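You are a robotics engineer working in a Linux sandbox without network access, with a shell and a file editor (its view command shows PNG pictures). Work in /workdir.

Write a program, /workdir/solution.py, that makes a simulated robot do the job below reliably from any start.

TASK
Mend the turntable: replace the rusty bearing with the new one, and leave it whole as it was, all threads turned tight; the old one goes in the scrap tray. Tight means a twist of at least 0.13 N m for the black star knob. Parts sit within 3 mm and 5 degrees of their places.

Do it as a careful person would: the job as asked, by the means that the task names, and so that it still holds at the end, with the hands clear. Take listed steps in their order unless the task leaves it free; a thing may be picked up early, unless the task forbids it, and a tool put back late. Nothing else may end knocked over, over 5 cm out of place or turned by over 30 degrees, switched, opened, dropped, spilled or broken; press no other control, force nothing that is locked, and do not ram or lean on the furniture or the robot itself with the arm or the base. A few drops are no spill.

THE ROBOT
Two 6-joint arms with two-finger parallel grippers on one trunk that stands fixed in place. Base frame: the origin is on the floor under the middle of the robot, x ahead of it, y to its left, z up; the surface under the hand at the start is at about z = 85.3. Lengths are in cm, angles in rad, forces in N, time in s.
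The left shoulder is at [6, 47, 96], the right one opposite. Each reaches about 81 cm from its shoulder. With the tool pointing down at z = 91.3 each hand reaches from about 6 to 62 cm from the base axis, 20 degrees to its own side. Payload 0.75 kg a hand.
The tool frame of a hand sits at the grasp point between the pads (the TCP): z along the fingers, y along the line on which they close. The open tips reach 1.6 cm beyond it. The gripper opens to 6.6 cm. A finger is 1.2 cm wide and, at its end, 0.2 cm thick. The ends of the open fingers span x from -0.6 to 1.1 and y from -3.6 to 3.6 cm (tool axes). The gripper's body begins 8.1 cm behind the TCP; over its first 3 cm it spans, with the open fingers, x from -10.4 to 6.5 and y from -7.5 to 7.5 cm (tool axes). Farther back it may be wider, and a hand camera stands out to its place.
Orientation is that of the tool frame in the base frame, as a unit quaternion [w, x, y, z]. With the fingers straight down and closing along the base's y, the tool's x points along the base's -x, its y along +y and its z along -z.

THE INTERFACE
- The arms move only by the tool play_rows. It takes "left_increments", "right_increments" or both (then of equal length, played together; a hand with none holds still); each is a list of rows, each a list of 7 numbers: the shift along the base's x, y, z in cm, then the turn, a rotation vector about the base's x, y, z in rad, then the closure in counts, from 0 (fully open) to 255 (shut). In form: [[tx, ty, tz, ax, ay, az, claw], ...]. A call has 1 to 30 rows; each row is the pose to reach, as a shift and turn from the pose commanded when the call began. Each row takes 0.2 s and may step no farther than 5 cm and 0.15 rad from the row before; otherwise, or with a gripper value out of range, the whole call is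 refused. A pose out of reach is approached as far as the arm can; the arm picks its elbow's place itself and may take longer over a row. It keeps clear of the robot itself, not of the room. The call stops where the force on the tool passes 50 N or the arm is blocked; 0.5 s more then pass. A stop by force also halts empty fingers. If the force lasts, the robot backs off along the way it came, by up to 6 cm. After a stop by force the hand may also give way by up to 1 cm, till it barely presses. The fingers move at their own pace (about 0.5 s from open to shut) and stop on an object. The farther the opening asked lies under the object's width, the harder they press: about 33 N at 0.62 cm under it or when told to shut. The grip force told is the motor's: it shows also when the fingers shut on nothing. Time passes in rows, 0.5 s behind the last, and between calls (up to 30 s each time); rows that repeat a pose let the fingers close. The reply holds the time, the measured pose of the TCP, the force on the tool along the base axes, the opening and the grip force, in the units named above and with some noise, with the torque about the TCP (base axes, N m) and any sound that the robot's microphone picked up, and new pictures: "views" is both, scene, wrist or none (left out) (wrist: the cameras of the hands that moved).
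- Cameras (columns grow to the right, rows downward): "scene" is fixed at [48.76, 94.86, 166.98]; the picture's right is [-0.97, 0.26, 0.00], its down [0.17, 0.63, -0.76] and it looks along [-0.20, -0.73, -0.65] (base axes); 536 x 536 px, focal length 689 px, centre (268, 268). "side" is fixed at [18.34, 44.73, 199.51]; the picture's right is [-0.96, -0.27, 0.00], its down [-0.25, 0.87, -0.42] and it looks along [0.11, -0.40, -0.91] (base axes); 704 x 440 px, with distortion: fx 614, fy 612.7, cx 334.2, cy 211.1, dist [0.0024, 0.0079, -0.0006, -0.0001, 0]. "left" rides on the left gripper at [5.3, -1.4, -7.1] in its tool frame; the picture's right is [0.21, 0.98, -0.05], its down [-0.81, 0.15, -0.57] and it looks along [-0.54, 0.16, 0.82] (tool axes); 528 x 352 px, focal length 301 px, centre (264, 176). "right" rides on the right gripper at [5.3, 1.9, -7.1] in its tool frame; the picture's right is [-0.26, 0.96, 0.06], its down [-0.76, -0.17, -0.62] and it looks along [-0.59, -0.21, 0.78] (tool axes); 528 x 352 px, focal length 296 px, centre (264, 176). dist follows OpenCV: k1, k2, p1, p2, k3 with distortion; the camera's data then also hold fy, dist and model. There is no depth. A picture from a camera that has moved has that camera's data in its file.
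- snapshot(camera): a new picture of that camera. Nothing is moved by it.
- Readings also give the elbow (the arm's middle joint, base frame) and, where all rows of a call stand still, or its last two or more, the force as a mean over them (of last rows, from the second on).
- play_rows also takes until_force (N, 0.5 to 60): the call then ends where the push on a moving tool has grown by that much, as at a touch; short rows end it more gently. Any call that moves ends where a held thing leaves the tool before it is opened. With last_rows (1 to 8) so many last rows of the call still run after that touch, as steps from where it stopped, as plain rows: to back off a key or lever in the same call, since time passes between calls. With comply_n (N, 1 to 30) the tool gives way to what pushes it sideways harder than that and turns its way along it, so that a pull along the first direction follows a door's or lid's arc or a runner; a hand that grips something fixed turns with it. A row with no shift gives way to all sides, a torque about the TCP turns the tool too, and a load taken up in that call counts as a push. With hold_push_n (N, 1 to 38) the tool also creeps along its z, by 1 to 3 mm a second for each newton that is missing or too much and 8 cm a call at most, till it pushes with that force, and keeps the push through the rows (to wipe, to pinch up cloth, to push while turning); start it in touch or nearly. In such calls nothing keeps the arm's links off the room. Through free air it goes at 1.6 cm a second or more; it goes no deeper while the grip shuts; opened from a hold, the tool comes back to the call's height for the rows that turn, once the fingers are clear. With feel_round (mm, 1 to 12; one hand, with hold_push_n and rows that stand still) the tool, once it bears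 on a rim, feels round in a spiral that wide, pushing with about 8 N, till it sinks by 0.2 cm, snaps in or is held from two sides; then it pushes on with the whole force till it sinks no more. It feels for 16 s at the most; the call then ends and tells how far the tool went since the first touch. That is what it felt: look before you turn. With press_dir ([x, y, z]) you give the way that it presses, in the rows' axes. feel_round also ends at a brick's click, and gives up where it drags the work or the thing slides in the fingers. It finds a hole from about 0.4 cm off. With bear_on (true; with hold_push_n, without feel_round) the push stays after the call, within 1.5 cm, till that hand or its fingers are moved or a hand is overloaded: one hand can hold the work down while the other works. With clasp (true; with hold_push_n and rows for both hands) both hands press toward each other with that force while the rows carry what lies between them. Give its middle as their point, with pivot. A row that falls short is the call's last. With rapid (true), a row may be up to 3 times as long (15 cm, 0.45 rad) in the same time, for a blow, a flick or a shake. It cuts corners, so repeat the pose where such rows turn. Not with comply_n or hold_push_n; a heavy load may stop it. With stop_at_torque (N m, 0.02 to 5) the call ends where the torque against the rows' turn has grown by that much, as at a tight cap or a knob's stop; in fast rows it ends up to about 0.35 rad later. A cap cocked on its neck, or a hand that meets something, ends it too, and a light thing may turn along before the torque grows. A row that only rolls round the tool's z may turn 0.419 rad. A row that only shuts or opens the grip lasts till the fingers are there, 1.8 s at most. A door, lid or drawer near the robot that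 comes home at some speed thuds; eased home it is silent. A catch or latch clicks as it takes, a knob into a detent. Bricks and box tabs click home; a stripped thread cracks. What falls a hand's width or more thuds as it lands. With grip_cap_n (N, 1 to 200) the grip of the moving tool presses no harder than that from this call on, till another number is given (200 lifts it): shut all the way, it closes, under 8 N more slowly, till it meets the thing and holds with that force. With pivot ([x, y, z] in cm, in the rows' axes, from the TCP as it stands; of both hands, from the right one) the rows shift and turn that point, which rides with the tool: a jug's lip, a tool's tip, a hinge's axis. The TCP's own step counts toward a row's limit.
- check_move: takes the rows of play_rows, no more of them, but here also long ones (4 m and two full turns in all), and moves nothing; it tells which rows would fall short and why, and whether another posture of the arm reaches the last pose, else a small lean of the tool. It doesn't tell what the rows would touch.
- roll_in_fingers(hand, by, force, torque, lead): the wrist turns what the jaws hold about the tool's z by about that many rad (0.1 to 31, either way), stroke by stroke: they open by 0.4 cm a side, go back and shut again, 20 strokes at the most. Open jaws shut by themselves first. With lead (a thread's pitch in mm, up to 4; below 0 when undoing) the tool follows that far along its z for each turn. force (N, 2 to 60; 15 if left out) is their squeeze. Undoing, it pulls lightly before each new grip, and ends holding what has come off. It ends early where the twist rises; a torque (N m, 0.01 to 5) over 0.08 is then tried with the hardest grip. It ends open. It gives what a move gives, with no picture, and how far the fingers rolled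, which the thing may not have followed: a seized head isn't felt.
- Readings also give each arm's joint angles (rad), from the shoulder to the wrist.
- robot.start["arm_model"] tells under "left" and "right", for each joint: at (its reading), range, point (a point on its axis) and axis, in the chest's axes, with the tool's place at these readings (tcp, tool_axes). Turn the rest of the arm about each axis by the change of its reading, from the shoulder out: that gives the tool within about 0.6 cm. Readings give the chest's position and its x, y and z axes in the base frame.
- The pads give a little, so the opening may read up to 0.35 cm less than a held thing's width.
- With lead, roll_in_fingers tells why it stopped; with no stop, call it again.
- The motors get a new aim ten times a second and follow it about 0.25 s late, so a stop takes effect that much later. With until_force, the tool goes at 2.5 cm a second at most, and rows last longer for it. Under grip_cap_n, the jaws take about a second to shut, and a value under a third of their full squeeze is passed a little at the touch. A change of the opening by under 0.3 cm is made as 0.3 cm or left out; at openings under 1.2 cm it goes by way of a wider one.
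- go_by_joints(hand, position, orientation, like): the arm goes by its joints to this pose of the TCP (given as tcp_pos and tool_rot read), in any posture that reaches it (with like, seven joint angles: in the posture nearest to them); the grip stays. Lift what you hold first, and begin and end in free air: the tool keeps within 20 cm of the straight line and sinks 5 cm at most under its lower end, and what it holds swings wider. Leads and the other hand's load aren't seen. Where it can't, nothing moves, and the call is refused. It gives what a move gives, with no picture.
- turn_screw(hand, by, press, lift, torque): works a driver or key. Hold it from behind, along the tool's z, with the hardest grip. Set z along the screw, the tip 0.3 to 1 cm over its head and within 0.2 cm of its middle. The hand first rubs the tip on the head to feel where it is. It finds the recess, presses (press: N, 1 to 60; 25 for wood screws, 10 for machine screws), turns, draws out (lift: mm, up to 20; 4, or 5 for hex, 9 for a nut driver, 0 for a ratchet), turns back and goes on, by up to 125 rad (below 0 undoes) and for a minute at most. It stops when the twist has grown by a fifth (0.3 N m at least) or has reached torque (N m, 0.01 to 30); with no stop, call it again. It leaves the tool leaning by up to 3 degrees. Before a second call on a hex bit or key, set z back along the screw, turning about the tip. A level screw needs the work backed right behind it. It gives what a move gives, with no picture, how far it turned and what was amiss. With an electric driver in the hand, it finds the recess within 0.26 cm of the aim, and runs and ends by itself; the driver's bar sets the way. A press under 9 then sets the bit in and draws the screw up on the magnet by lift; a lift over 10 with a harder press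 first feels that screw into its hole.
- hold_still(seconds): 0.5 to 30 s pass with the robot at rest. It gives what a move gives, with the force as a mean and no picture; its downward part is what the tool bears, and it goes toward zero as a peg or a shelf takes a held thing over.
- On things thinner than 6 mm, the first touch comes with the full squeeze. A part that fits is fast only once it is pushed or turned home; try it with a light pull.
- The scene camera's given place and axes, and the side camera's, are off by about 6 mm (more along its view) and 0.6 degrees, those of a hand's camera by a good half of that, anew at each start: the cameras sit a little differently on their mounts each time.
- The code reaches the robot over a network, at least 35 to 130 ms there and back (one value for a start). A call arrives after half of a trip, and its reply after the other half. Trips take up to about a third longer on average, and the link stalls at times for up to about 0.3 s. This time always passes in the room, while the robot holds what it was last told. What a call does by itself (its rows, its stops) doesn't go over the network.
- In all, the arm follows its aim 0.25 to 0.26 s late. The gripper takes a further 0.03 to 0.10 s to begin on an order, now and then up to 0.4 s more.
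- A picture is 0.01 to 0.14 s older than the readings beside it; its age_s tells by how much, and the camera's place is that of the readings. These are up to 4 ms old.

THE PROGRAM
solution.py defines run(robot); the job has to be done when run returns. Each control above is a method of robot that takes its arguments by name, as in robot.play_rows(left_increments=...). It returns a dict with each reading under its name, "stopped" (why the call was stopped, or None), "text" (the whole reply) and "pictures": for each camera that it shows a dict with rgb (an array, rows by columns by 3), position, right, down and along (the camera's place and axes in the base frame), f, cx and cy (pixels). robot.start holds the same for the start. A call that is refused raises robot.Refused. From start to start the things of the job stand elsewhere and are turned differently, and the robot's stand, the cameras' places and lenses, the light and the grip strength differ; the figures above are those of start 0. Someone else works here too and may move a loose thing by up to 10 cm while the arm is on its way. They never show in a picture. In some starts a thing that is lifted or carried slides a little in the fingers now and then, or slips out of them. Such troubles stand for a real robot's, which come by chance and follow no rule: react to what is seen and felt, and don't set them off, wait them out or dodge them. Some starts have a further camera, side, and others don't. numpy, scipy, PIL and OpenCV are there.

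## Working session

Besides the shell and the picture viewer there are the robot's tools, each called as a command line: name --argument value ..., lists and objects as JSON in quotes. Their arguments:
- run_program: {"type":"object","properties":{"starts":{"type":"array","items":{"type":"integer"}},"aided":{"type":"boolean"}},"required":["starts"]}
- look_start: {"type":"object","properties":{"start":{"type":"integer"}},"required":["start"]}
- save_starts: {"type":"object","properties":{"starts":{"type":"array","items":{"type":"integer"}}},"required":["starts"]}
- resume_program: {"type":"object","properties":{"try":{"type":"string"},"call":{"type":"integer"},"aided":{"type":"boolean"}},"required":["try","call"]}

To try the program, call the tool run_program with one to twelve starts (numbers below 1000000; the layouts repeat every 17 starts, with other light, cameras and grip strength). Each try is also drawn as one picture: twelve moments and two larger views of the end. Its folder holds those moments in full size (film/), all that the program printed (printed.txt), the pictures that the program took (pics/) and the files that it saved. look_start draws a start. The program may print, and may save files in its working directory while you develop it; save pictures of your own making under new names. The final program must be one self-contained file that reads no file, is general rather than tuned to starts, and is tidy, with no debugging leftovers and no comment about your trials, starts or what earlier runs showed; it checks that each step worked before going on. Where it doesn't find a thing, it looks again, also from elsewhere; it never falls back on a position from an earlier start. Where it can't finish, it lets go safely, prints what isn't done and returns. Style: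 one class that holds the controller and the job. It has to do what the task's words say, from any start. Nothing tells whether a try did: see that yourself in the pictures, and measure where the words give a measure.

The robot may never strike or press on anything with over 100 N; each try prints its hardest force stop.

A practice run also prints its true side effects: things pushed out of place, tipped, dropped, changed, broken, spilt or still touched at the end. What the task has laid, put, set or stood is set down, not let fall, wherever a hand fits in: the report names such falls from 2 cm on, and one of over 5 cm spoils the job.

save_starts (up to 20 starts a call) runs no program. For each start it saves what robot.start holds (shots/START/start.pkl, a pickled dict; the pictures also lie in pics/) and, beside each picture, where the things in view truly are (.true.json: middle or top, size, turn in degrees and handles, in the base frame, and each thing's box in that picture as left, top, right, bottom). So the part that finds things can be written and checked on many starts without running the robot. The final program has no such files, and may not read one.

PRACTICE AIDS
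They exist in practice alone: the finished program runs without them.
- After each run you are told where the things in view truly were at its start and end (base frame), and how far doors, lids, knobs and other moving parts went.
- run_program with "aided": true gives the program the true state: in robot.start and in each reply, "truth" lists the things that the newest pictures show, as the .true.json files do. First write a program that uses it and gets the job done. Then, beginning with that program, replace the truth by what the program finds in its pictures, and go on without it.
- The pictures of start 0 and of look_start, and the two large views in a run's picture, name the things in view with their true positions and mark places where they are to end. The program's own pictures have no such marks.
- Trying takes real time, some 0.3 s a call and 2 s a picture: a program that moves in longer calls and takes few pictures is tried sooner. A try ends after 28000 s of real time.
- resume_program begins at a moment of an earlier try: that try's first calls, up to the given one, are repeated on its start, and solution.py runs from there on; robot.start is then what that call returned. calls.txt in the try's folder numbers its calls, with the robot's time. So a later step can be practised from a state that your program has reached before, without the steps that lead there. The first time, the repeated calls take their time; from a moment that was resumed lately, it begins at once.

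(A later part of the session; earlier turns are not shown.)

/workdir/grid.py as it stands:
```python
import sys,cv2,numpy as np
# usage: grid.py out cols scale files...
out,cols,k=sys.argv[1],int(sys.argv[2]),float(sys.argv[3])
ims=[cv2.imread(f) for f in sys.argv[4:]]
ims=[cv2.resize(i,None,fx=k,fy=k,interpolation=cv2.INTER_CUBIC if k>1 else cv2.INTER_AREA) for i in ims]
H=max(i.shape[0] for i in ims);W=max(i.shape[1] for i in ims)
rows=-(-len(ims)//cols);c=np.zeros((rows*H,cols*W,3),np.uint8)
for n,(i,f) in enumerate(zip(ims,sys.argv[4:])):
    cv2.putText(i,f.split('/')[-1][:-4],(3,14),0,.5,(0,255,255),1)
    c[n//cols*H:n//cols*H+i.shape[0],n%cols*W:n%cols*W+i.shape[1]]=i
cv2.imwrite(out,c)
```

View /workdir/v/a.png

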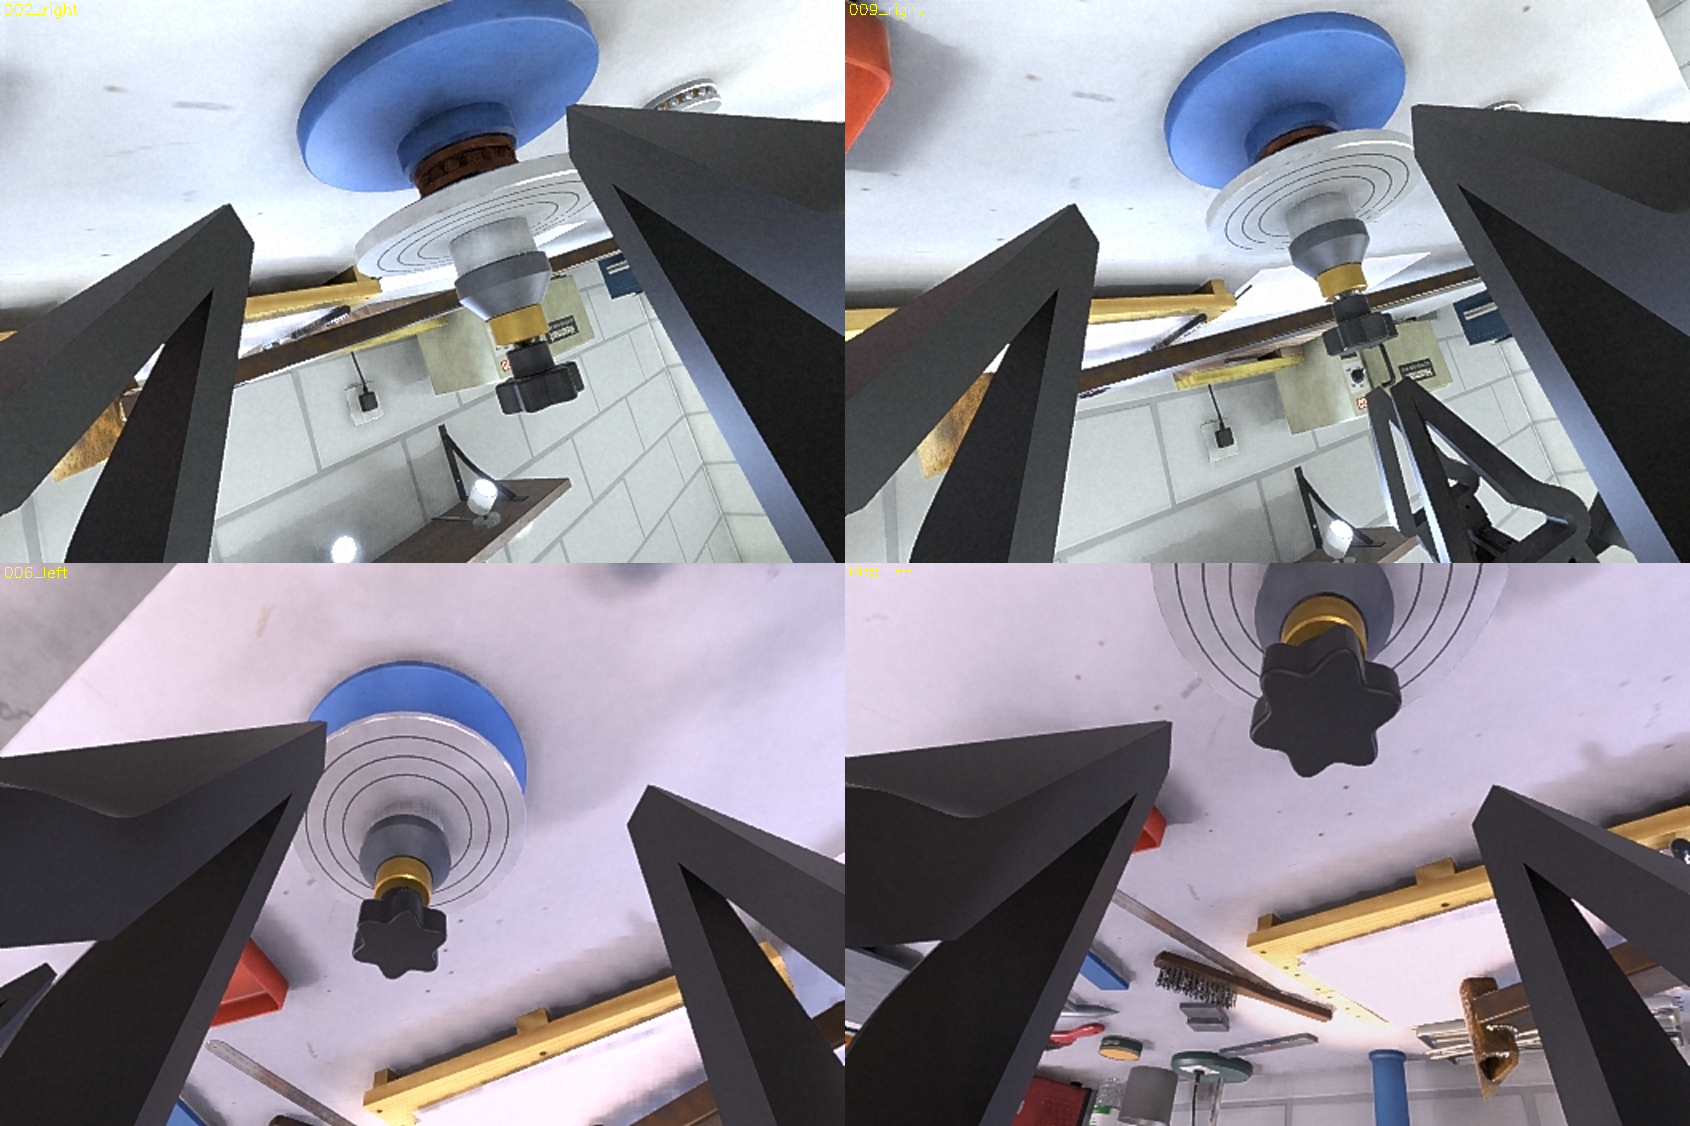

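```bash
cd /workdir; mkdir -p dev; cat > dev/kin.py <<'E'
import numpy as np
from scipy.spatial.transform import Rotation as Rot
np.set_printoptions(precision=2,suppress=True,linewidth=200)
def rot(q): return Rot.from_quat(list(q[1:])+[q[0]]).as_matrix()
def rv(w):
    w=np.asarray(w,float);t=np.sqrt(w@w)
    if t<1e-12: return np.eye(3)
    x,y,z=w/t;K=np.array([[0,-z,y],[z,0,-x],[-y,x,0]])
    return np.eye(3)+np.sin(t)*K+(1-np.cos(t))*K@K
def lg(R): return Rot.from_matrix(R).as_rotvec()
def frame(az,lean,roll=0):
    return rv([0,0,az])@rv([0,-lean,0])@np.diag([-1.,1,-1])@rv([0,0,roll])
J6=[0,1,3,4,5,6]
class Kin:
    def __init__(s,start,h):
        m=start['arm_model'][h];c=np.array(start['chest position'])
        s.at=np.array(m['at'])[J6];s.pt=np.array(m['point'])[J6]+[0,0,round(c[2])];s.ax=np.array(m['axis'])[J6]
        s.ax/=np.linalg.norm(s.ax,axis=1)[:,None]
        s.rng=np.array(m['range'])[J6]
        s.tcp=np.array(m['tcp'])+[0,0,round(c[2])];U,_,V=np.linalg.svd(np.array(m['tool_axes']).T);s.R=U@V
    def fk(s,q,jac=False):
        R=np.eye(3);t=np.zeros(3);A=[];P=[]
        for a,p,d in zip(s.ax,s.pt,q-s.at):
            A.append(R@a);P.append(R@p+t)
            r=rv(a*d);t=t+R@(p-r@p);R=R@r
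        p=R@s.tcp+t
        if jac:
            A=np.array(A);P=np.array(P)
            return p,R@s.R,np.hstack([np.cross(A,p-P),A]).T
        return p,R@s.R
    def ik(s,p,R,q):
        q=np.array(q,float)
        for _ in range(50):
            p0,R0,J=s.fk(q,True);e=np.r_[p-p0,20*lg(R@R0.T)];J[3:]*=20
            if np.abs(e).max()<1e-4: break
            d=np.linalg.solve(J.T@J+.05*np.eye(6),J.T@e);q+=d*min(1,.3/np.abs(d).max())
        return q
E
cat > dev/a1.py <<'E'
import pickle,sys;sys.path.insert(0,'dev')
from kin import *
L=pickle.load(open('runs/002_start1/log.pkl','rb'));st=pickle.load(open('shots/1/start.pkl','rb'))
K={h:Kin(st,h) for h in ('left','right')}
for h in K:
    p,R=K[h].fk(np.array(st[h+'_joint angles'])[J6]);print(p-st[h+'_tcp_pos'],np.degrees(lg(R@rot(st[h+'_tool_rot']).T)))
for tag,h,c,o in L:
    if c is None: continue
    q=np.array(o[h+'_joint angles'])[J6];k=K[h]
    p,R=k.fk(q)
    qm=k.ik(np.array(o[h+'_tcp_pos']),rot(o[h+'_tool_rot']),q)
    qc=k.ik(*c,q)
    J=k.fk(qm,True)[2];J[:3]/=100
    tau=J.T@np.r_[o[h+'_mean force'],o[h+'_moment']]
    print('%4s'%tag,'fk',p-o[h+'_tcp_pos'],'qm',np.round(qm*1000,1),'e',np.round((qm-qc)*1000,1),tau)
E
python3 dev/a1.py
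```

```text
[-0.    0.02 -0.03] [0.07 0.15 0.04]
[-0.01  0.01 -0.  ] [0.03 0.03 0.07]
  r1 fk [0.03 0.01 0.05] qm [ 998.9  192.4 1698.4   41.1  580.   -43.9] e [-10.8  14.7  -2.8  40.9  16.6 -42.8] [ 0.06  0.79 -1.92 -0.   -1.17 -0.03]
  r2 fk [-0.03  0.02  0.01] qm [ 996.   309.1 1760.9  106.4  279.4 -119.2] e [ -13.7  -10.4    1.7  105.9   15.9 -117.8] [ 0.3  -1.17 -0.69 -0.05 -0.06 -0.07]
  r3 fk [0.   0.02 0.06] qm [ 999.6  185.4 1717.1   38.9  571.4  -41. ] e [-10.1   7.7  15.9  38.7   8.  -39.9] [-0.22  2.12  1.03 -0.13  0.01 -0.06]
   a fk [ 0.04  0.03 -0.06] qm [ 772.7   49.8 1441.5    8.6 1656.2   -2.5] e [-4.3  4.9 -5.4  8.6  5.7 -1.6] [ 0.05 -0.46 -1.56 -0.02 -0.71  0.  ]
   b fk [ 0.01  0.02 -0.03] qm [ 770.8  237.7 1325.9    8.2 1588.3   -5. ] e [ -6.2 -12.7  21.6   8.2   0.7  -4.1] [-0.04  0.78  2.53 -0.07  1.68  0.01]
   c fk [-0.   -0.06  0.03] qm [ 769.3  319.2 1267.4   15.7 1268.7  -13.8] e [ -7.6  -8.7  14.4  15.7   7.3 -12.8] [0.25 0.73 2.43 0.13 1.76 0.  ]
  s0 fk [ 0.02 -0.02  0.  ] qm [ 770.2  322.4 1232.8   15.7 1295.7  -12.5] e [ -6.8  -5.8  13.5  15.7   0.8 -11.5] [-0.14  0.87  2.85 -0.02  1.84  0.02]
  s1 fk [-0.02 -0.02 -0.01] qm [ 771.   327.3 1223.1   14.6 1298.6  -11.4] e [ -6.   -6.7  12.5  14.6   0.8 -10.5] [-0.17  1.07  3.09 -0.05  1.97 -0.01]
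  s2 fk [-0.03  0.    0.03] qm [ 771.1  333.2 1215.8   14.6 1300.   -11.4] e [ -5.9  -6.5  14.   14.6  -0.8 -10.4] [-0.    1.06  3.    0.02  1.91 -0.01]
  s3 fk [-0.02 -0.    0.03] qm [ 771.   342.9 1203.4   15.4 1304.5  -11.5] e [ -6.   -2.6  10.4  15.4   0.7 -10.6] [-0.02  0.82  2.85  0.02  1.89  0.01]
  s4 fk [-0.01 -0.    0.01] qm [ 771.   347.9 1194.8   15.4 1308.1  -11.4] e [ -6.   -3.5  10.8  15.4   1.2 -10.5] [ 0.08  0.86  2.93  0.04  1.93 -0.04]
  s5 fk [-0.01 -0.01 -0.06] qm [ 771.4  351.5 1189.7   14.5 1307.8  -10.9] e [ -5.6  -5.8  14.7  14.5  -2.2 -10. ] [0.03 0.97 2.99 0.01 1.97 0.01]
  s4 fk [-0.01 -0.01 -0.06] qm [ 771.4  351.5 1189.7   14.5 1307.8  -10.9] e [ -5.6   0.1   5.7  14.5   0.9 -10. ] [ 0.05 -0.23  0.16  0.03  0.31 -0.03]
  s3 fk [-0.01 -0.01 -0.05] qm [ 771.4  351.5 1190.    14.5 1307.5  -10.9] e [ -5.6   5.9  -2.9  14.5   3.7 -10. ] [-0.02 -1.31 -1.94  0.06 -0.91  0.04]
  s2 fk [-0.03  0.01 -0.07] qm [ 771.2  352.  1198.7   15.  1304.6  -11.3] e [ -5.8  12.3  -3.1  15.    3.8 -10.3] [ 0.16 -0.78 -2.11  0.1  -1.27  0.02]
  s1 fk [-0.01 -0.01 -0.02] qm [ 771.   352.2 1208.7   15.3 1300.8  -10.8] e [-6.  18.3 -1.8 15.3  3.  -9.9] [-0.18 -0.52 -2.6   0.04 -1.81  0.04]
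  s0 fk [-0.02 -0.02 -0.06] qm [ 770.7  349.7 1222.5   15.7 1296.1  -10.5] e [-6.3 21.5  3.2 15.7  1.2 -9.6] [ 0.08 -0.24 -3.21  0.08 -2.44 -0.01]
 s-1 fk [-0.01 -0.01  0.02] qm [ 770.8  343.5 1231.6   15.7 1293.1  -10.5] e [-6.2 21.   3.7 15.7  1.2 -9.6] [-0.1  -0.36 -3.15  0.03 -2.3   0.04]
 s-2 fk [0.02 0.01 0.01] qm [ 771.5  338.9 1236.6   15.5 1292.7   -9.7] e [-5.5 22.1  0.1 15.5  3.7 -8.8] [-0.16 -0.23 -3.1   0.04 -2.33  0.01]
 s-3 fk [-0.01 -0.02 -0.05] qm [ 770.7  330.6 1246.8   15.7 1290.8  -10.6] e [-6.3 19.5  1.8 15.7  4.6 -9.7] [-0.1  -0.33 -3.16  0.04 -2.32  0.03]
  s0 fk [ 0.01 -0.03 -0.02] qm [ 771.   329.7 1233.2   15.1 1292.3  -11.7] e [ -6.    1.5  13.9  15.1  -2.6 -10.7] [0.04 1.39 2.36 0.02 1.21 0.03]
  s0 fk [ 0.01 -0.03 -0.02] qm [ 771.   329.7 1233.2   15.1 1292.3  -11.7] e [ -6.    1.5  13.9  15.1  -2.6 -10.7] [ 0.04  1.27  2.52  0.03  1.38 -0.04]
  s1 fk [ 0.01 -0.03 -0.04] qm [ 771.   329.7 1232.5   15.1 1293.   -11.6] e [-2.7  1.5 13.3 14.1 -1.9 -7.3] [0.1  1.18 2.33 0.02 1.26 0.01]
  s2 fk [ 0.02 -0.01 -0.01] qm [ 766.7  331.2 1227.8   14.4 1297.   -15.8] e [-3.7  3.   8.5 12.4  2.1 -8. ] [ 0.03  1.    2.22 -0.02  1.33  0.01]
  s3 fk [-0.01 -0.03 -0.02] qm [ 762.6  331.4 1227.2   15.6 1297.5  -20. ] e [-4.4  3.1  8.  12.6  2.6 -8.8] [ 0.13  0.66  1.68 -0.03  1.02 -0.02]
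  s4 fk [ 0.   -0.02 -0.02] qm [ 759.2  330.2 1229.3   15.8 1294.7  -23.5] e [-4.5  1.9 10.3 11.8 -0.2 -8.8] [ 0.08  0.15  0.76 -0.01  0.61  0.02]
  s5 fk [-0.   -0.03 -0.02] qm [ 755.6  330.1 1229.5   16.9 1294.8  -27.2] e [-4.8  1.7 10.6 11.9 -0.3 -9.1] [ 0.18  0.18  0.79  0.05  0.62 -0.  ]
  s4 fk [-0.   -0.03 -0.02] qm [ 755.6  330.1 1229.5   16.9 1294.8  -27.2] e [ -8.1   1.8  10.4  12.9  -0.2 -12.6] [-0.14  0.17  0.6  -0.08  0.49 -0.01]
  s3 fk [ 0.    0.   -0.03] qm [ 757.3  330.8 1228.1   16.4 1295.4  -25.4] e [ -9.7   2.6   8.9  13.4   0.5 -14.2] [-0.03 -0.28 -0.58 -0.01 -0.22 -0.01]
  s2 fk [-0.01 -0.04 -0.02] qm [ 762.1  330.9 1228.2   17.6 1296.3  -20.8] e [ -8.2   2.6   8.9  15.6   1.5 -13. ] [-0.12 -0.26 -0.27  0.04 -0.02  0.03]
  s1 fk [ 0.02 -0.   -0.02] qm [ 764.3  330.8 1228.3   17.  1296.3  -18.5] e [ -9.4   2.6   9.   16.    1.4 -14.2] [-0.19  0.13  0.23 -0.03  0.11  0.03]
  s0 fk [ 0.01 -0.03 -0.02] qm [ 767.7  330.7 1228.5   16.  1296.2  -15. ] e [ -9.3   2.5   9.2  16.    1.3 -14.1] [-0.08  0.36  0.95  0.02  0.69  0.  ]
 s-1 fk [ 0.01  0.01 -0.03] qm [ 771.6  331.4 1227.1   14.9 1296.8  -10.9] e [ -8.7   3.2   7.8  15.9   1.9 -13.4] [0.09 0.12 0.81 0.05 0.67 0.01]
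 s-2 fk [ 0.   -0.01 -0.03] qm [ 774.9  331.2 1227.2   13.8 1297.    -6.7] e [ -8.7   3.    8.   15.8   2.1 -12.6] [-0.31  0.82  1.78 -0.07  1.04 -0.  ]
 s-3 fk [ 0.05  0.03 -0.03] qm [ 778.8  330.9 1227.7   12.6 1296.8   -2.6] e [ -8.1   2.6   8.6  15.7   1.9 -12. ] [-0.21  0.75  1.74 -0.01  1.21  0.03]
  s0 fk [ 0.02  0.02 -0.02] qm [ 774.7  331.3 1227.5   13.9 1296.4   -7.7] e [-2.2  3.1  8.2 14.   1.5 -6.8] [ 0.05  0.32  0.46 -0.04  0.26  0.01]
  s0 fk [ 0.02  0.02 -0.02] qm [ 774.7  331.3 1227.5   13.9 1296.4   -7.7] e [-2.2  3.1  8.2 14.   1.5 -6.8] [ 0.26  0.13  0.06  0.04  0.02 -0.02]
  s1 fk [-0.04 -0.01 -0.03] qm [ 774.3  331.3 1227.3   12.2 1297.3   -7.9] e [-2.7  3.  13.2 12.2 -2.6 -7. ] [ 0.1   0.84  1.47 -0.02  0.72 -0.02]
  s2 fk [-0.01 -0.02 -0.02] qm [ 774.6  330.9 1219.2   12.  1305.8   -7.5] e [-2.4  2.4 10.4 12.1  0.7 -6.5] [ 0.04  1.3   2.49 -0.01  1.36 -0.02]
  s3 fk [-0.01 -0.03 -0.01] qm [ 774.4  331.4 1210.5   12.1 1314.    -7.5] e [-2.5  2.7  7.  12.1  3.9 -6.6] [ 0.25  1.43  2.62  0.05  1.4  -0.01]
  s4 fk [-0.03 -0.01 -0.06] qm [ 774.4  331.  1207.8   12.1 1317.1   -7.5] e [-2.5  2.1  9.7 12.1  1.9 -6.6] [ 0.23  1.24  2.63  0.03  1.52 -0.03]
  s5 fk [ 0.02  0.01 -0.04] qm [ 773.2  331.1 1206.3   12.4 1318.5   -8.8] e [-3.8  1.9 13.6 12.4 -1.9 -7.8] [0.07 0.87 1.73 0.01 0.93 0.04]
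  s4 fk [ 0.02  0.01 -0.04] qm [ 773.2  331.1 1206.3   12.4 1318.5   -8.8] e [-3.8  2.1  8.2 12.4  3.3 -7.8] [ 0.2   0.91  1.79  0.03  1.08 -0.  ]
  s3 fk [ 0.03 -0.01  0.  ] qm [ 773.1  330.5 1208.4   12.8 1312.6   -9. ] e [-3.9  1.8  4.9 12.8  2.5 -8.1] [ 0.01 -0.81 -1.07  0.01 -0.43  0.01]
  s2 fk [ 0.02  0.   -0.03] qm [ 773.3  332.1 1206.6   12.  1311.    -8.7] e [-3.7  3.6 -2.2 12.   5.9 -7.8] [-0.03 -0.96 -1.29  0.   -0.51  0.  ]
  s1 fk [ 0.02  0.   -0.03] qm [ 773.3  332.1 1206.6   12.  1311.    -8.7] e [-3.7  3.8 -7.5 12.  11.  -7.8] [ 0.03 -1.39 -1.91  0.01 -0.82 -0.  ]
  s0 fk [ 0.01 -0.01 -0.02] qm [ 772.9  331.3 1218.6   12.1 1299.8   -9.2] e [-4.   3.1 -0.7 12.2  5.  -8.2] [-0.14 -1.12 -1.81 -0.07 -0.86 -0.01]
 s-1 fk [ 0.05  0.05 -0.03] qm [ 771.8  331.7 1222.5   13.3 1297.3  -10.5] e [-5.1  3.7 -1.9 13.3  7.5 -9.5] [ 0.09 -1.14 -1.94 -0.02 -0.99 -0.03]
 s-2 fk [ 0.05  0.05 -0.04] qm [ 772.   330.8 1229.6   13.2 1291.1  -10.4] e [-5.   2.9 -0.  13.2  6.4 -9.5] [-0.12 -1.   -1.93 -0.04 -1.01  0.02]
 s-3 fk [ 0.05  0.06 -0.04] qm [ 772.   331.9 1231.    13.2 1288.7  -10.4] e [-5.   4.  -3.7 13.3  9.  -9.5] [ 0.11 -1.01 -1.82 -0.03 -0.92 -0.02]
  s0 fk [ 0.07  0.   -0.03] qm [ 772.2  331.5 1231.5   11.5 1295.8   -9.2] e [-4.8  3.3 12.2 11.6  0.9 -8.3] [0.24 0.95 1.46 0.03 0.63 0.01]
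```

```bash
cd /workdir; cat > dev/base.py <<'E'
import numpy as np, pickle, os, sys
sys.path.insert(0,'/workdir/dev')
from kin import *
LOG=[]
SH={'left':np.array([6,47,96.]),'right':np.array([6,-47,96.])}
def truth(o): return {t['name']:t for t in (o['truth']['things'] if isinstance(o['truth'],dict) else o['truth'])}
class C:
    def __init__(s,r):
        s.r=r;s.last=r.start
        s.cmd={h:(np.array(r.start[h+'_tcp_pos']),np.diag([-1.,1,-1])) for h in SH}
        s.claw={h:0 for h in SH}
        LOG.append(('start',None,None,r.start))
    def go(s,h,p,R,step=2.5,views='none',tag='',hold=2,**k):
        p0,R0=s.cmd[h];d=np.array(p)-p0;w=lg(R@R0.T)
        n=int(max(1,np.ceil(np.linalg.norm(d)/step),np.ceil(np.linalg.norm(w)/.1)));n=min(n,28)
        rows=[list(d*i/n)+list(w*i/n)+[s.claw[h]] for i in range(1,n+1)]
        rows+=[rows[-1]]*hold
        o=s.r.play_rows(**{h+'_increments':rows},views=views,**k)
        s.cmd[h]=(np.array(p,float),R);s.last=o
        LOG.append((tag,h,s.cmd[h],o))
        print(tag,h,'cmd',np.array(p),'err',np.array(o[h+'_tcp_pos'])-p,'rot',np.degrees(lg(rot(o[h+'_tool_rot'])@R.T)),'F',o[h+'_wrist_force'],o[h+'_moment'],o[h+'_width'],o['stopped'],o['clock'])
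        return o
E
cat > solution.py <<'E'
import sys
sys.path.insert(0,'/workdir/dev')
from base import *
def run(robot):
    c=C(robot)
    T=truth(robot.start)
    z0=T['turntable base']['foot_top_z'][0]
    k=np.array(T['turntable base']['centre']);k[2]=z0
    c.go('left',[32,42,110],frame(0,0),tag='away')
    for h in ('right','left'):
        d=k-SH[h];az=np.arctan2(d[1],d[0]);u=np.array([np.cos(az),np.sin(az),0]);v=np.array([-u[1],u[0],0])
        if h=='right': V=[(20,20,.4),(18,12,.7),(15,5.5,.95),(10.5,5,1.0),(10.5,9,.9),(6,13,.95),(8,17,.6),(22,20,.3)]
        else: V=[(15,25,0),(9,20,0),(4,20,0),(0,19,.2),(6,16,.3),(12,12,.5),(12,8,.7),(12,18,0.2)]
        for b,z,l in V:
            c.go(h,k-u*b+[0,0,z],frame(az,l),views='wrist',tag='v')
        for cl in (80,160,255,0):
            c.claw[h]=cl;c.go(h,*c.cmd[h],views='wrist',tag='g')
    pickle.dump(LOG,open('log.pkl','wb'))
E
```

```text
(no output)
```

run_program --starts '[0]' --aided true

```text
start 0: the program ran to its end; ended at 44 s after 25 calls; force stops 0; side effects: none; picture: runs/003_start0/film.png
truly, at the start (base frame, cm): turntable base middle [45.3, 7.0, 92.3], turned -89.0 degrees; new bearing middle [42.5, 28.9, 86.1], turned -52.0 degrees; aluminium turntable disc middle [45.3, 7.0, 92.9], turned -89.0 degrees; centring cone middle [45.3, 7.0, 95.4], turned -89.0 degrees; brass collar middle [45.3, 7.0, 97.3], turned -89.0 degrees; black star knob middle [45.3, 7.0, 99.7], turned 1.0 degrees; scrap top [41.7, -21.0, 85.6], turned -91.0 degrees; scrap tray middle [41.7, -21.0, 86.6], turned -91.0 degrees
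truly, at the end (base frame, cm): turntable base middle [45.3, 7.0, 92.3], turned -89.0 degrees; new bearing middle [42.5, 28.9, 86.1], turned -52.0 degrees; aluminium turntable disc middle [45.3, 7.0, 92.9], turned -89.0 degrees; centring cone middle [45.3, 7.0, 95.4], turned -89.0 degrees; brass collar middle [45.3, 7.0, 97.3], turned -89.0 degrees; black star knob middle [45.3, 7.0, 99.7], turned 1.0 degrees; scrap top [41.7, -21.0, 85.6], turned -91.0 degrees; scrap tray middle [41.7, -21.0, 86.6], turned -91.0 degrees; second bench drawer middle [46.0, -17.6, 71.3], slid to 0.0 (shut 0.0, open 36.0); first bench drawer middle [44.9, 31.8, 71.3], slid to 0.0 (shut 0.0, open 36.0); pen cap middle [71.9, 17.2, 89.6], turned 88.0 degrees; fineliner pen middle [77.1, 17.8, 89.4], turned 87.0 degrees; rusty pry bar middle [71.9, 49.0, 89.8], turned -69.0 degrees
truly, parts that move: first bench drawer slides from 0 (shut) to 360 (open) mm: 0 at the start, 0 to 0 on the way, 0 at the end; second bench drawer slides from 0 (shut) to 360 (open) mm: 0 at the start, 0 to 0 on the way, 0 at the end
] rot [-0.89  0.56  0.23] F [-5.2, -6.3, -0.5] [0.19, -0.07, 0.0] 6.61 None 14.2
v right cmd [ 40.59   0.53 102.3 ] err [-0.31 -0.35 -0.21] rot [-0.62  0.61  0.5 ] F [-6.6, -7.7, -3.5] [0.18, -0.06, 0.02] 6.61 None 16.0
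v right cmd [ 32.35 -10.79 105.3 ] err [-0.04  0.19 -0.53] rot [-0.83  0.98  0.67] F [5.0, 8.0, 0.9] [0.21, -0.06, 0.01] 6.61 None 18.2
g right cmd [ 32.35 -10.79 105.3 ] err [-0.03  0.15 -0.55] rot [-0.81  1.01  0.42] F [6.0, 7.4, 1.9] [0.15, -0.1, 0.02] 4.5 None 19.6
g right cmd [ 32.35 -10.79 105.3 ] err [ 0.01  0.09 -0.52] rot [-0.82  1.    0.52] F [3.4, 6.5, -0.2] [0.14, -0.17, 0.01] 2.5 None 21.0
g right cmd [ 32.35 -10.79 105.3 ] err [ 0.01  0.09 -0.52] rot [-0.82  1.    0.52] F [5.1, 7.0, 1.0] [0.14, -0.18, -0.03] 0.0 None 22.4
g right cmd [ 32.35 -10.79 105.3 ] err [ 0.01  0.09 -0.52] rot [-0.82  1.    0.52] F [3.7, 7.4, 0.9] [0.14, -0.19, -0.01] 6.59 None 24.0
v left cmd [ 34.79  17.7  110.3 ] err [-0.02  0.09 -0.29] rot [0.87 0.88 0.22] F [-6.4, 7.4, -5.7] [-0.16, -0.11, 0.01] 6.61 None 27.0
v left cmd [ 38.99  13.42 105.3 ] err [-0.17  0.14 -0.34] rot [1.1  1.15 0.22] F [-7.4, 7.8, -3.8] [0.09, 0.2, -0.01] 6.61 None 28.8
v left cmd [ 42.5    9.85 105.3 ] err [-0.06 -0.04 -0.31] rot [0.87 0.88 0.07] F [-11.1, 11.5, -5.4] [-0.2, -0.1, -0.02] 6.61 None 30.2
v left cmd [ 45.3   7.  104.3] err [ 0.04 -0.18 -1.55] rot [1.74 1.9  0.08] F [8.8, -10.1, 3.0] [0.11, 0.17, 0.0] 6.61 None 31.9
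v left cmd [ 41.09  11.28 101.3 ] err [ 0.04 -0.12 -1.34] rot [ 1.74  1.75 -0.18] F [8.8, -9.4, 1.6] [0.12, 0.13, -0.02] 6.61 None 33.5
v left cmd [36.89 15.56 97.3 ] err [-0.02  0.01 -0.77] rot [ 1.45  1.8  -0.37] F [6.6, -6.8, 0.3] [0.14, 0.12, -0.04] 6.61 None 35.1
v left cmd [36.89 15.56 93.3 ] err [ 0.01  0.1  -0.39] rot [1.21 1.24 0.13] F [3.3, -3.5, 0.0] [0.13, 0.18, -0.01] 6.61 None 36.5
v left cmd [ 36.89  15.56 103.3 ] err [-0.03  0.22 -0.33] rot [0.97 0.98 0.15] F [-5.3, 7.0, -4.3] [-0.11, -0.18, -0.03] 6.61 None 38.5
g left cmd [ 36.89  15.56 103.3 ] err [-0.06  0.19 -0.3 ] rot [1.08 0.93 0.16] F [-6.6, 5.8, -3.2] [-0.13, -0.08, 0.01] 4.5 None 39.9
g left cmd [ 36.89  15.56 103.3 ] err [-0.05  0.2  -0.3 ] rot [1.08 0.93 0.16] F [-2.8, 3.8, -2.6] [-0.08, 0.01, 0.02] 2.5 None 41.3
g left cmd [ 36.89  15.56 103.3 ] err [-0.1   0.14 -0.3 ] rot [0.82 0.92 0.14] F [-1.2, 1.6, 0.4] [0.22, 0.07, -0.02] 0.0 None 42.7
g left cmd [ 36.89  15.56 103.3 ] err [-0.08  0.16 -0.3 ] rot [0.93 0.87 0.15] F [-3.8, 3.7, -2.6] [-0.04, 0.0, -0.02] 6.59 None 44.3
```

```bash
cd /workdir; P=runs/003_start0/pics; python3 grid.py v/a.png 5 0.65 $(ls $P/*_right.png | tail -12 | head -11) $(ls $P/*_left.png | tail -12| head -11 | sed -n '1,8p;11p')
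```

```text
(no output)
```

View /workdir/v/a.png

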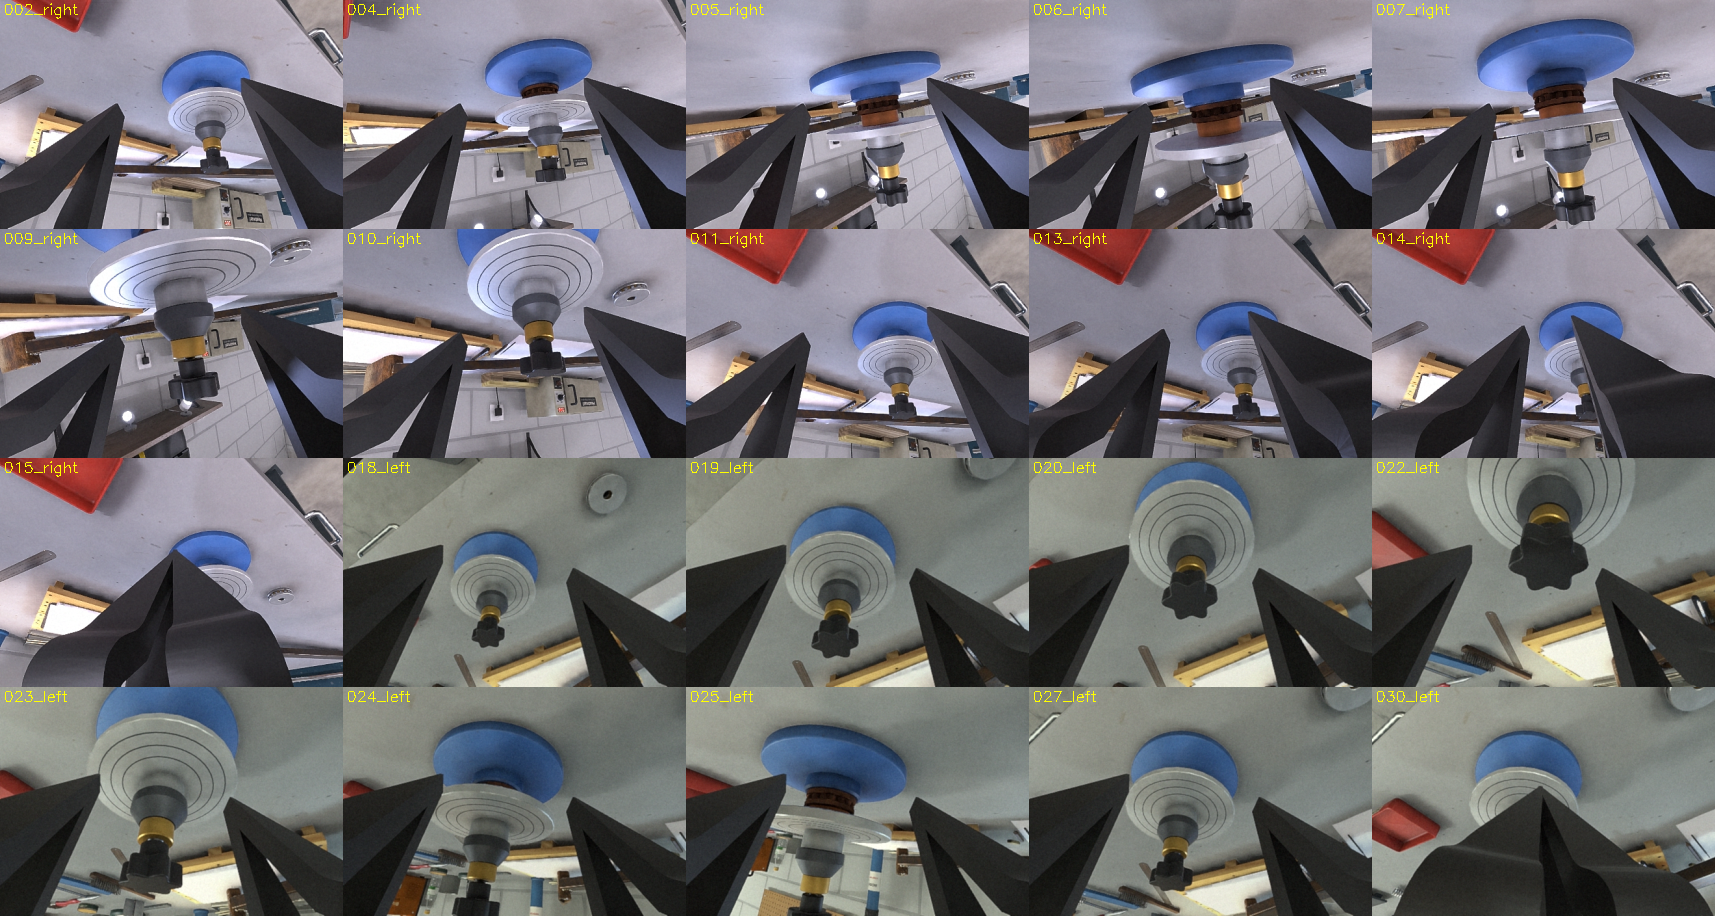

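```bash
cd /workdir; python3 -c "
import pickle,sys,cv2,numpy as np
sys.path.insert(0,'dev')
from base import *
L=pickle.load(open('runs/003_start0/log.pkl','rb'))
T={}
for t,h,c,o in L: T.update(truth(o))
for n,t in T.items():
    if abs(t.get('centre',[0])[0]-45.3)<.2: print(t)
print(L[5][3]['pictures']['right'].keys())
P='runs/003_start0/pics/'
a=cv2.imread(P+'007_right.png')[20:352,140:440][::-1,::-1];b=cv2.imread(P+'006_right.png')[20:352,140:440][::-1,::-1]
cv2.imwrite('v/a.png',cv2.resize(np.hstack([a,b]),None,fx=2.8,fy=2.8,interpolation=cv2.INTER_CUBIC))
"
```

```text
{'name': 'turntable base', 'centre': [45.3, 7.0, 92.3], 'size': [15.7, 15.7, 14.1], 'yaw': -89.0, 'tilt': 0, 'foot_top_z': [85.3, 99.3]}
{'name': 'aluminium turntable disc', 'centre': [45.3, 7.0, 92.9], 'size': [13.6, 13.6, 2.7], 'yaw': -89.0, 'tilt': 0, 'foot_top_z': [91.6, 94.3]}
{'name': 'centring cone', 'centre': [45.3, 7.0, 95.4], 'size': [4.8, 4.8, 2.3], 'yaw': -89.0, 'tilt': 0, 'foot_top_z': [94.3, 96.6]}
{'name': 'brass collar', 'centre': [45.3, 7.0, 97.3], 'size': [2.7, 2.7, 1.5], 'yaw': -89.0, 'tilt': 0, 'foot_top_z': [96.6, 98.1]}
{'name': 'black star knob', 'centre': [45.3, 7.0, 99.7], 'size': [4.2, 3.6, 2.8], 'yaw': 1.0, 'tilt': 0, 'foot_top_z': [98.3, 101.2]}
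{'name': 'rusty bearing', 'centre': [45.3, 7.0, 89.2], 'size': [5.5, 5.5, 1.7], 'yaw': -89.0, 'tilt': 0, 'foot_top_z': [88.4, 90.1]}
{'name': 'copper earth ring', 'centre': [45.3, 7.0, 90.8], 'size': [4.6, 4.6, 1.5], 'yaw': -89.0, 'tilt': 0, 'foot_top_z': [90.1, 91.6]}
dict_keys(['position', 'right', 'down', 'along', 'f', 'cx', 'cy', 'age_s', 'rgb'])
```

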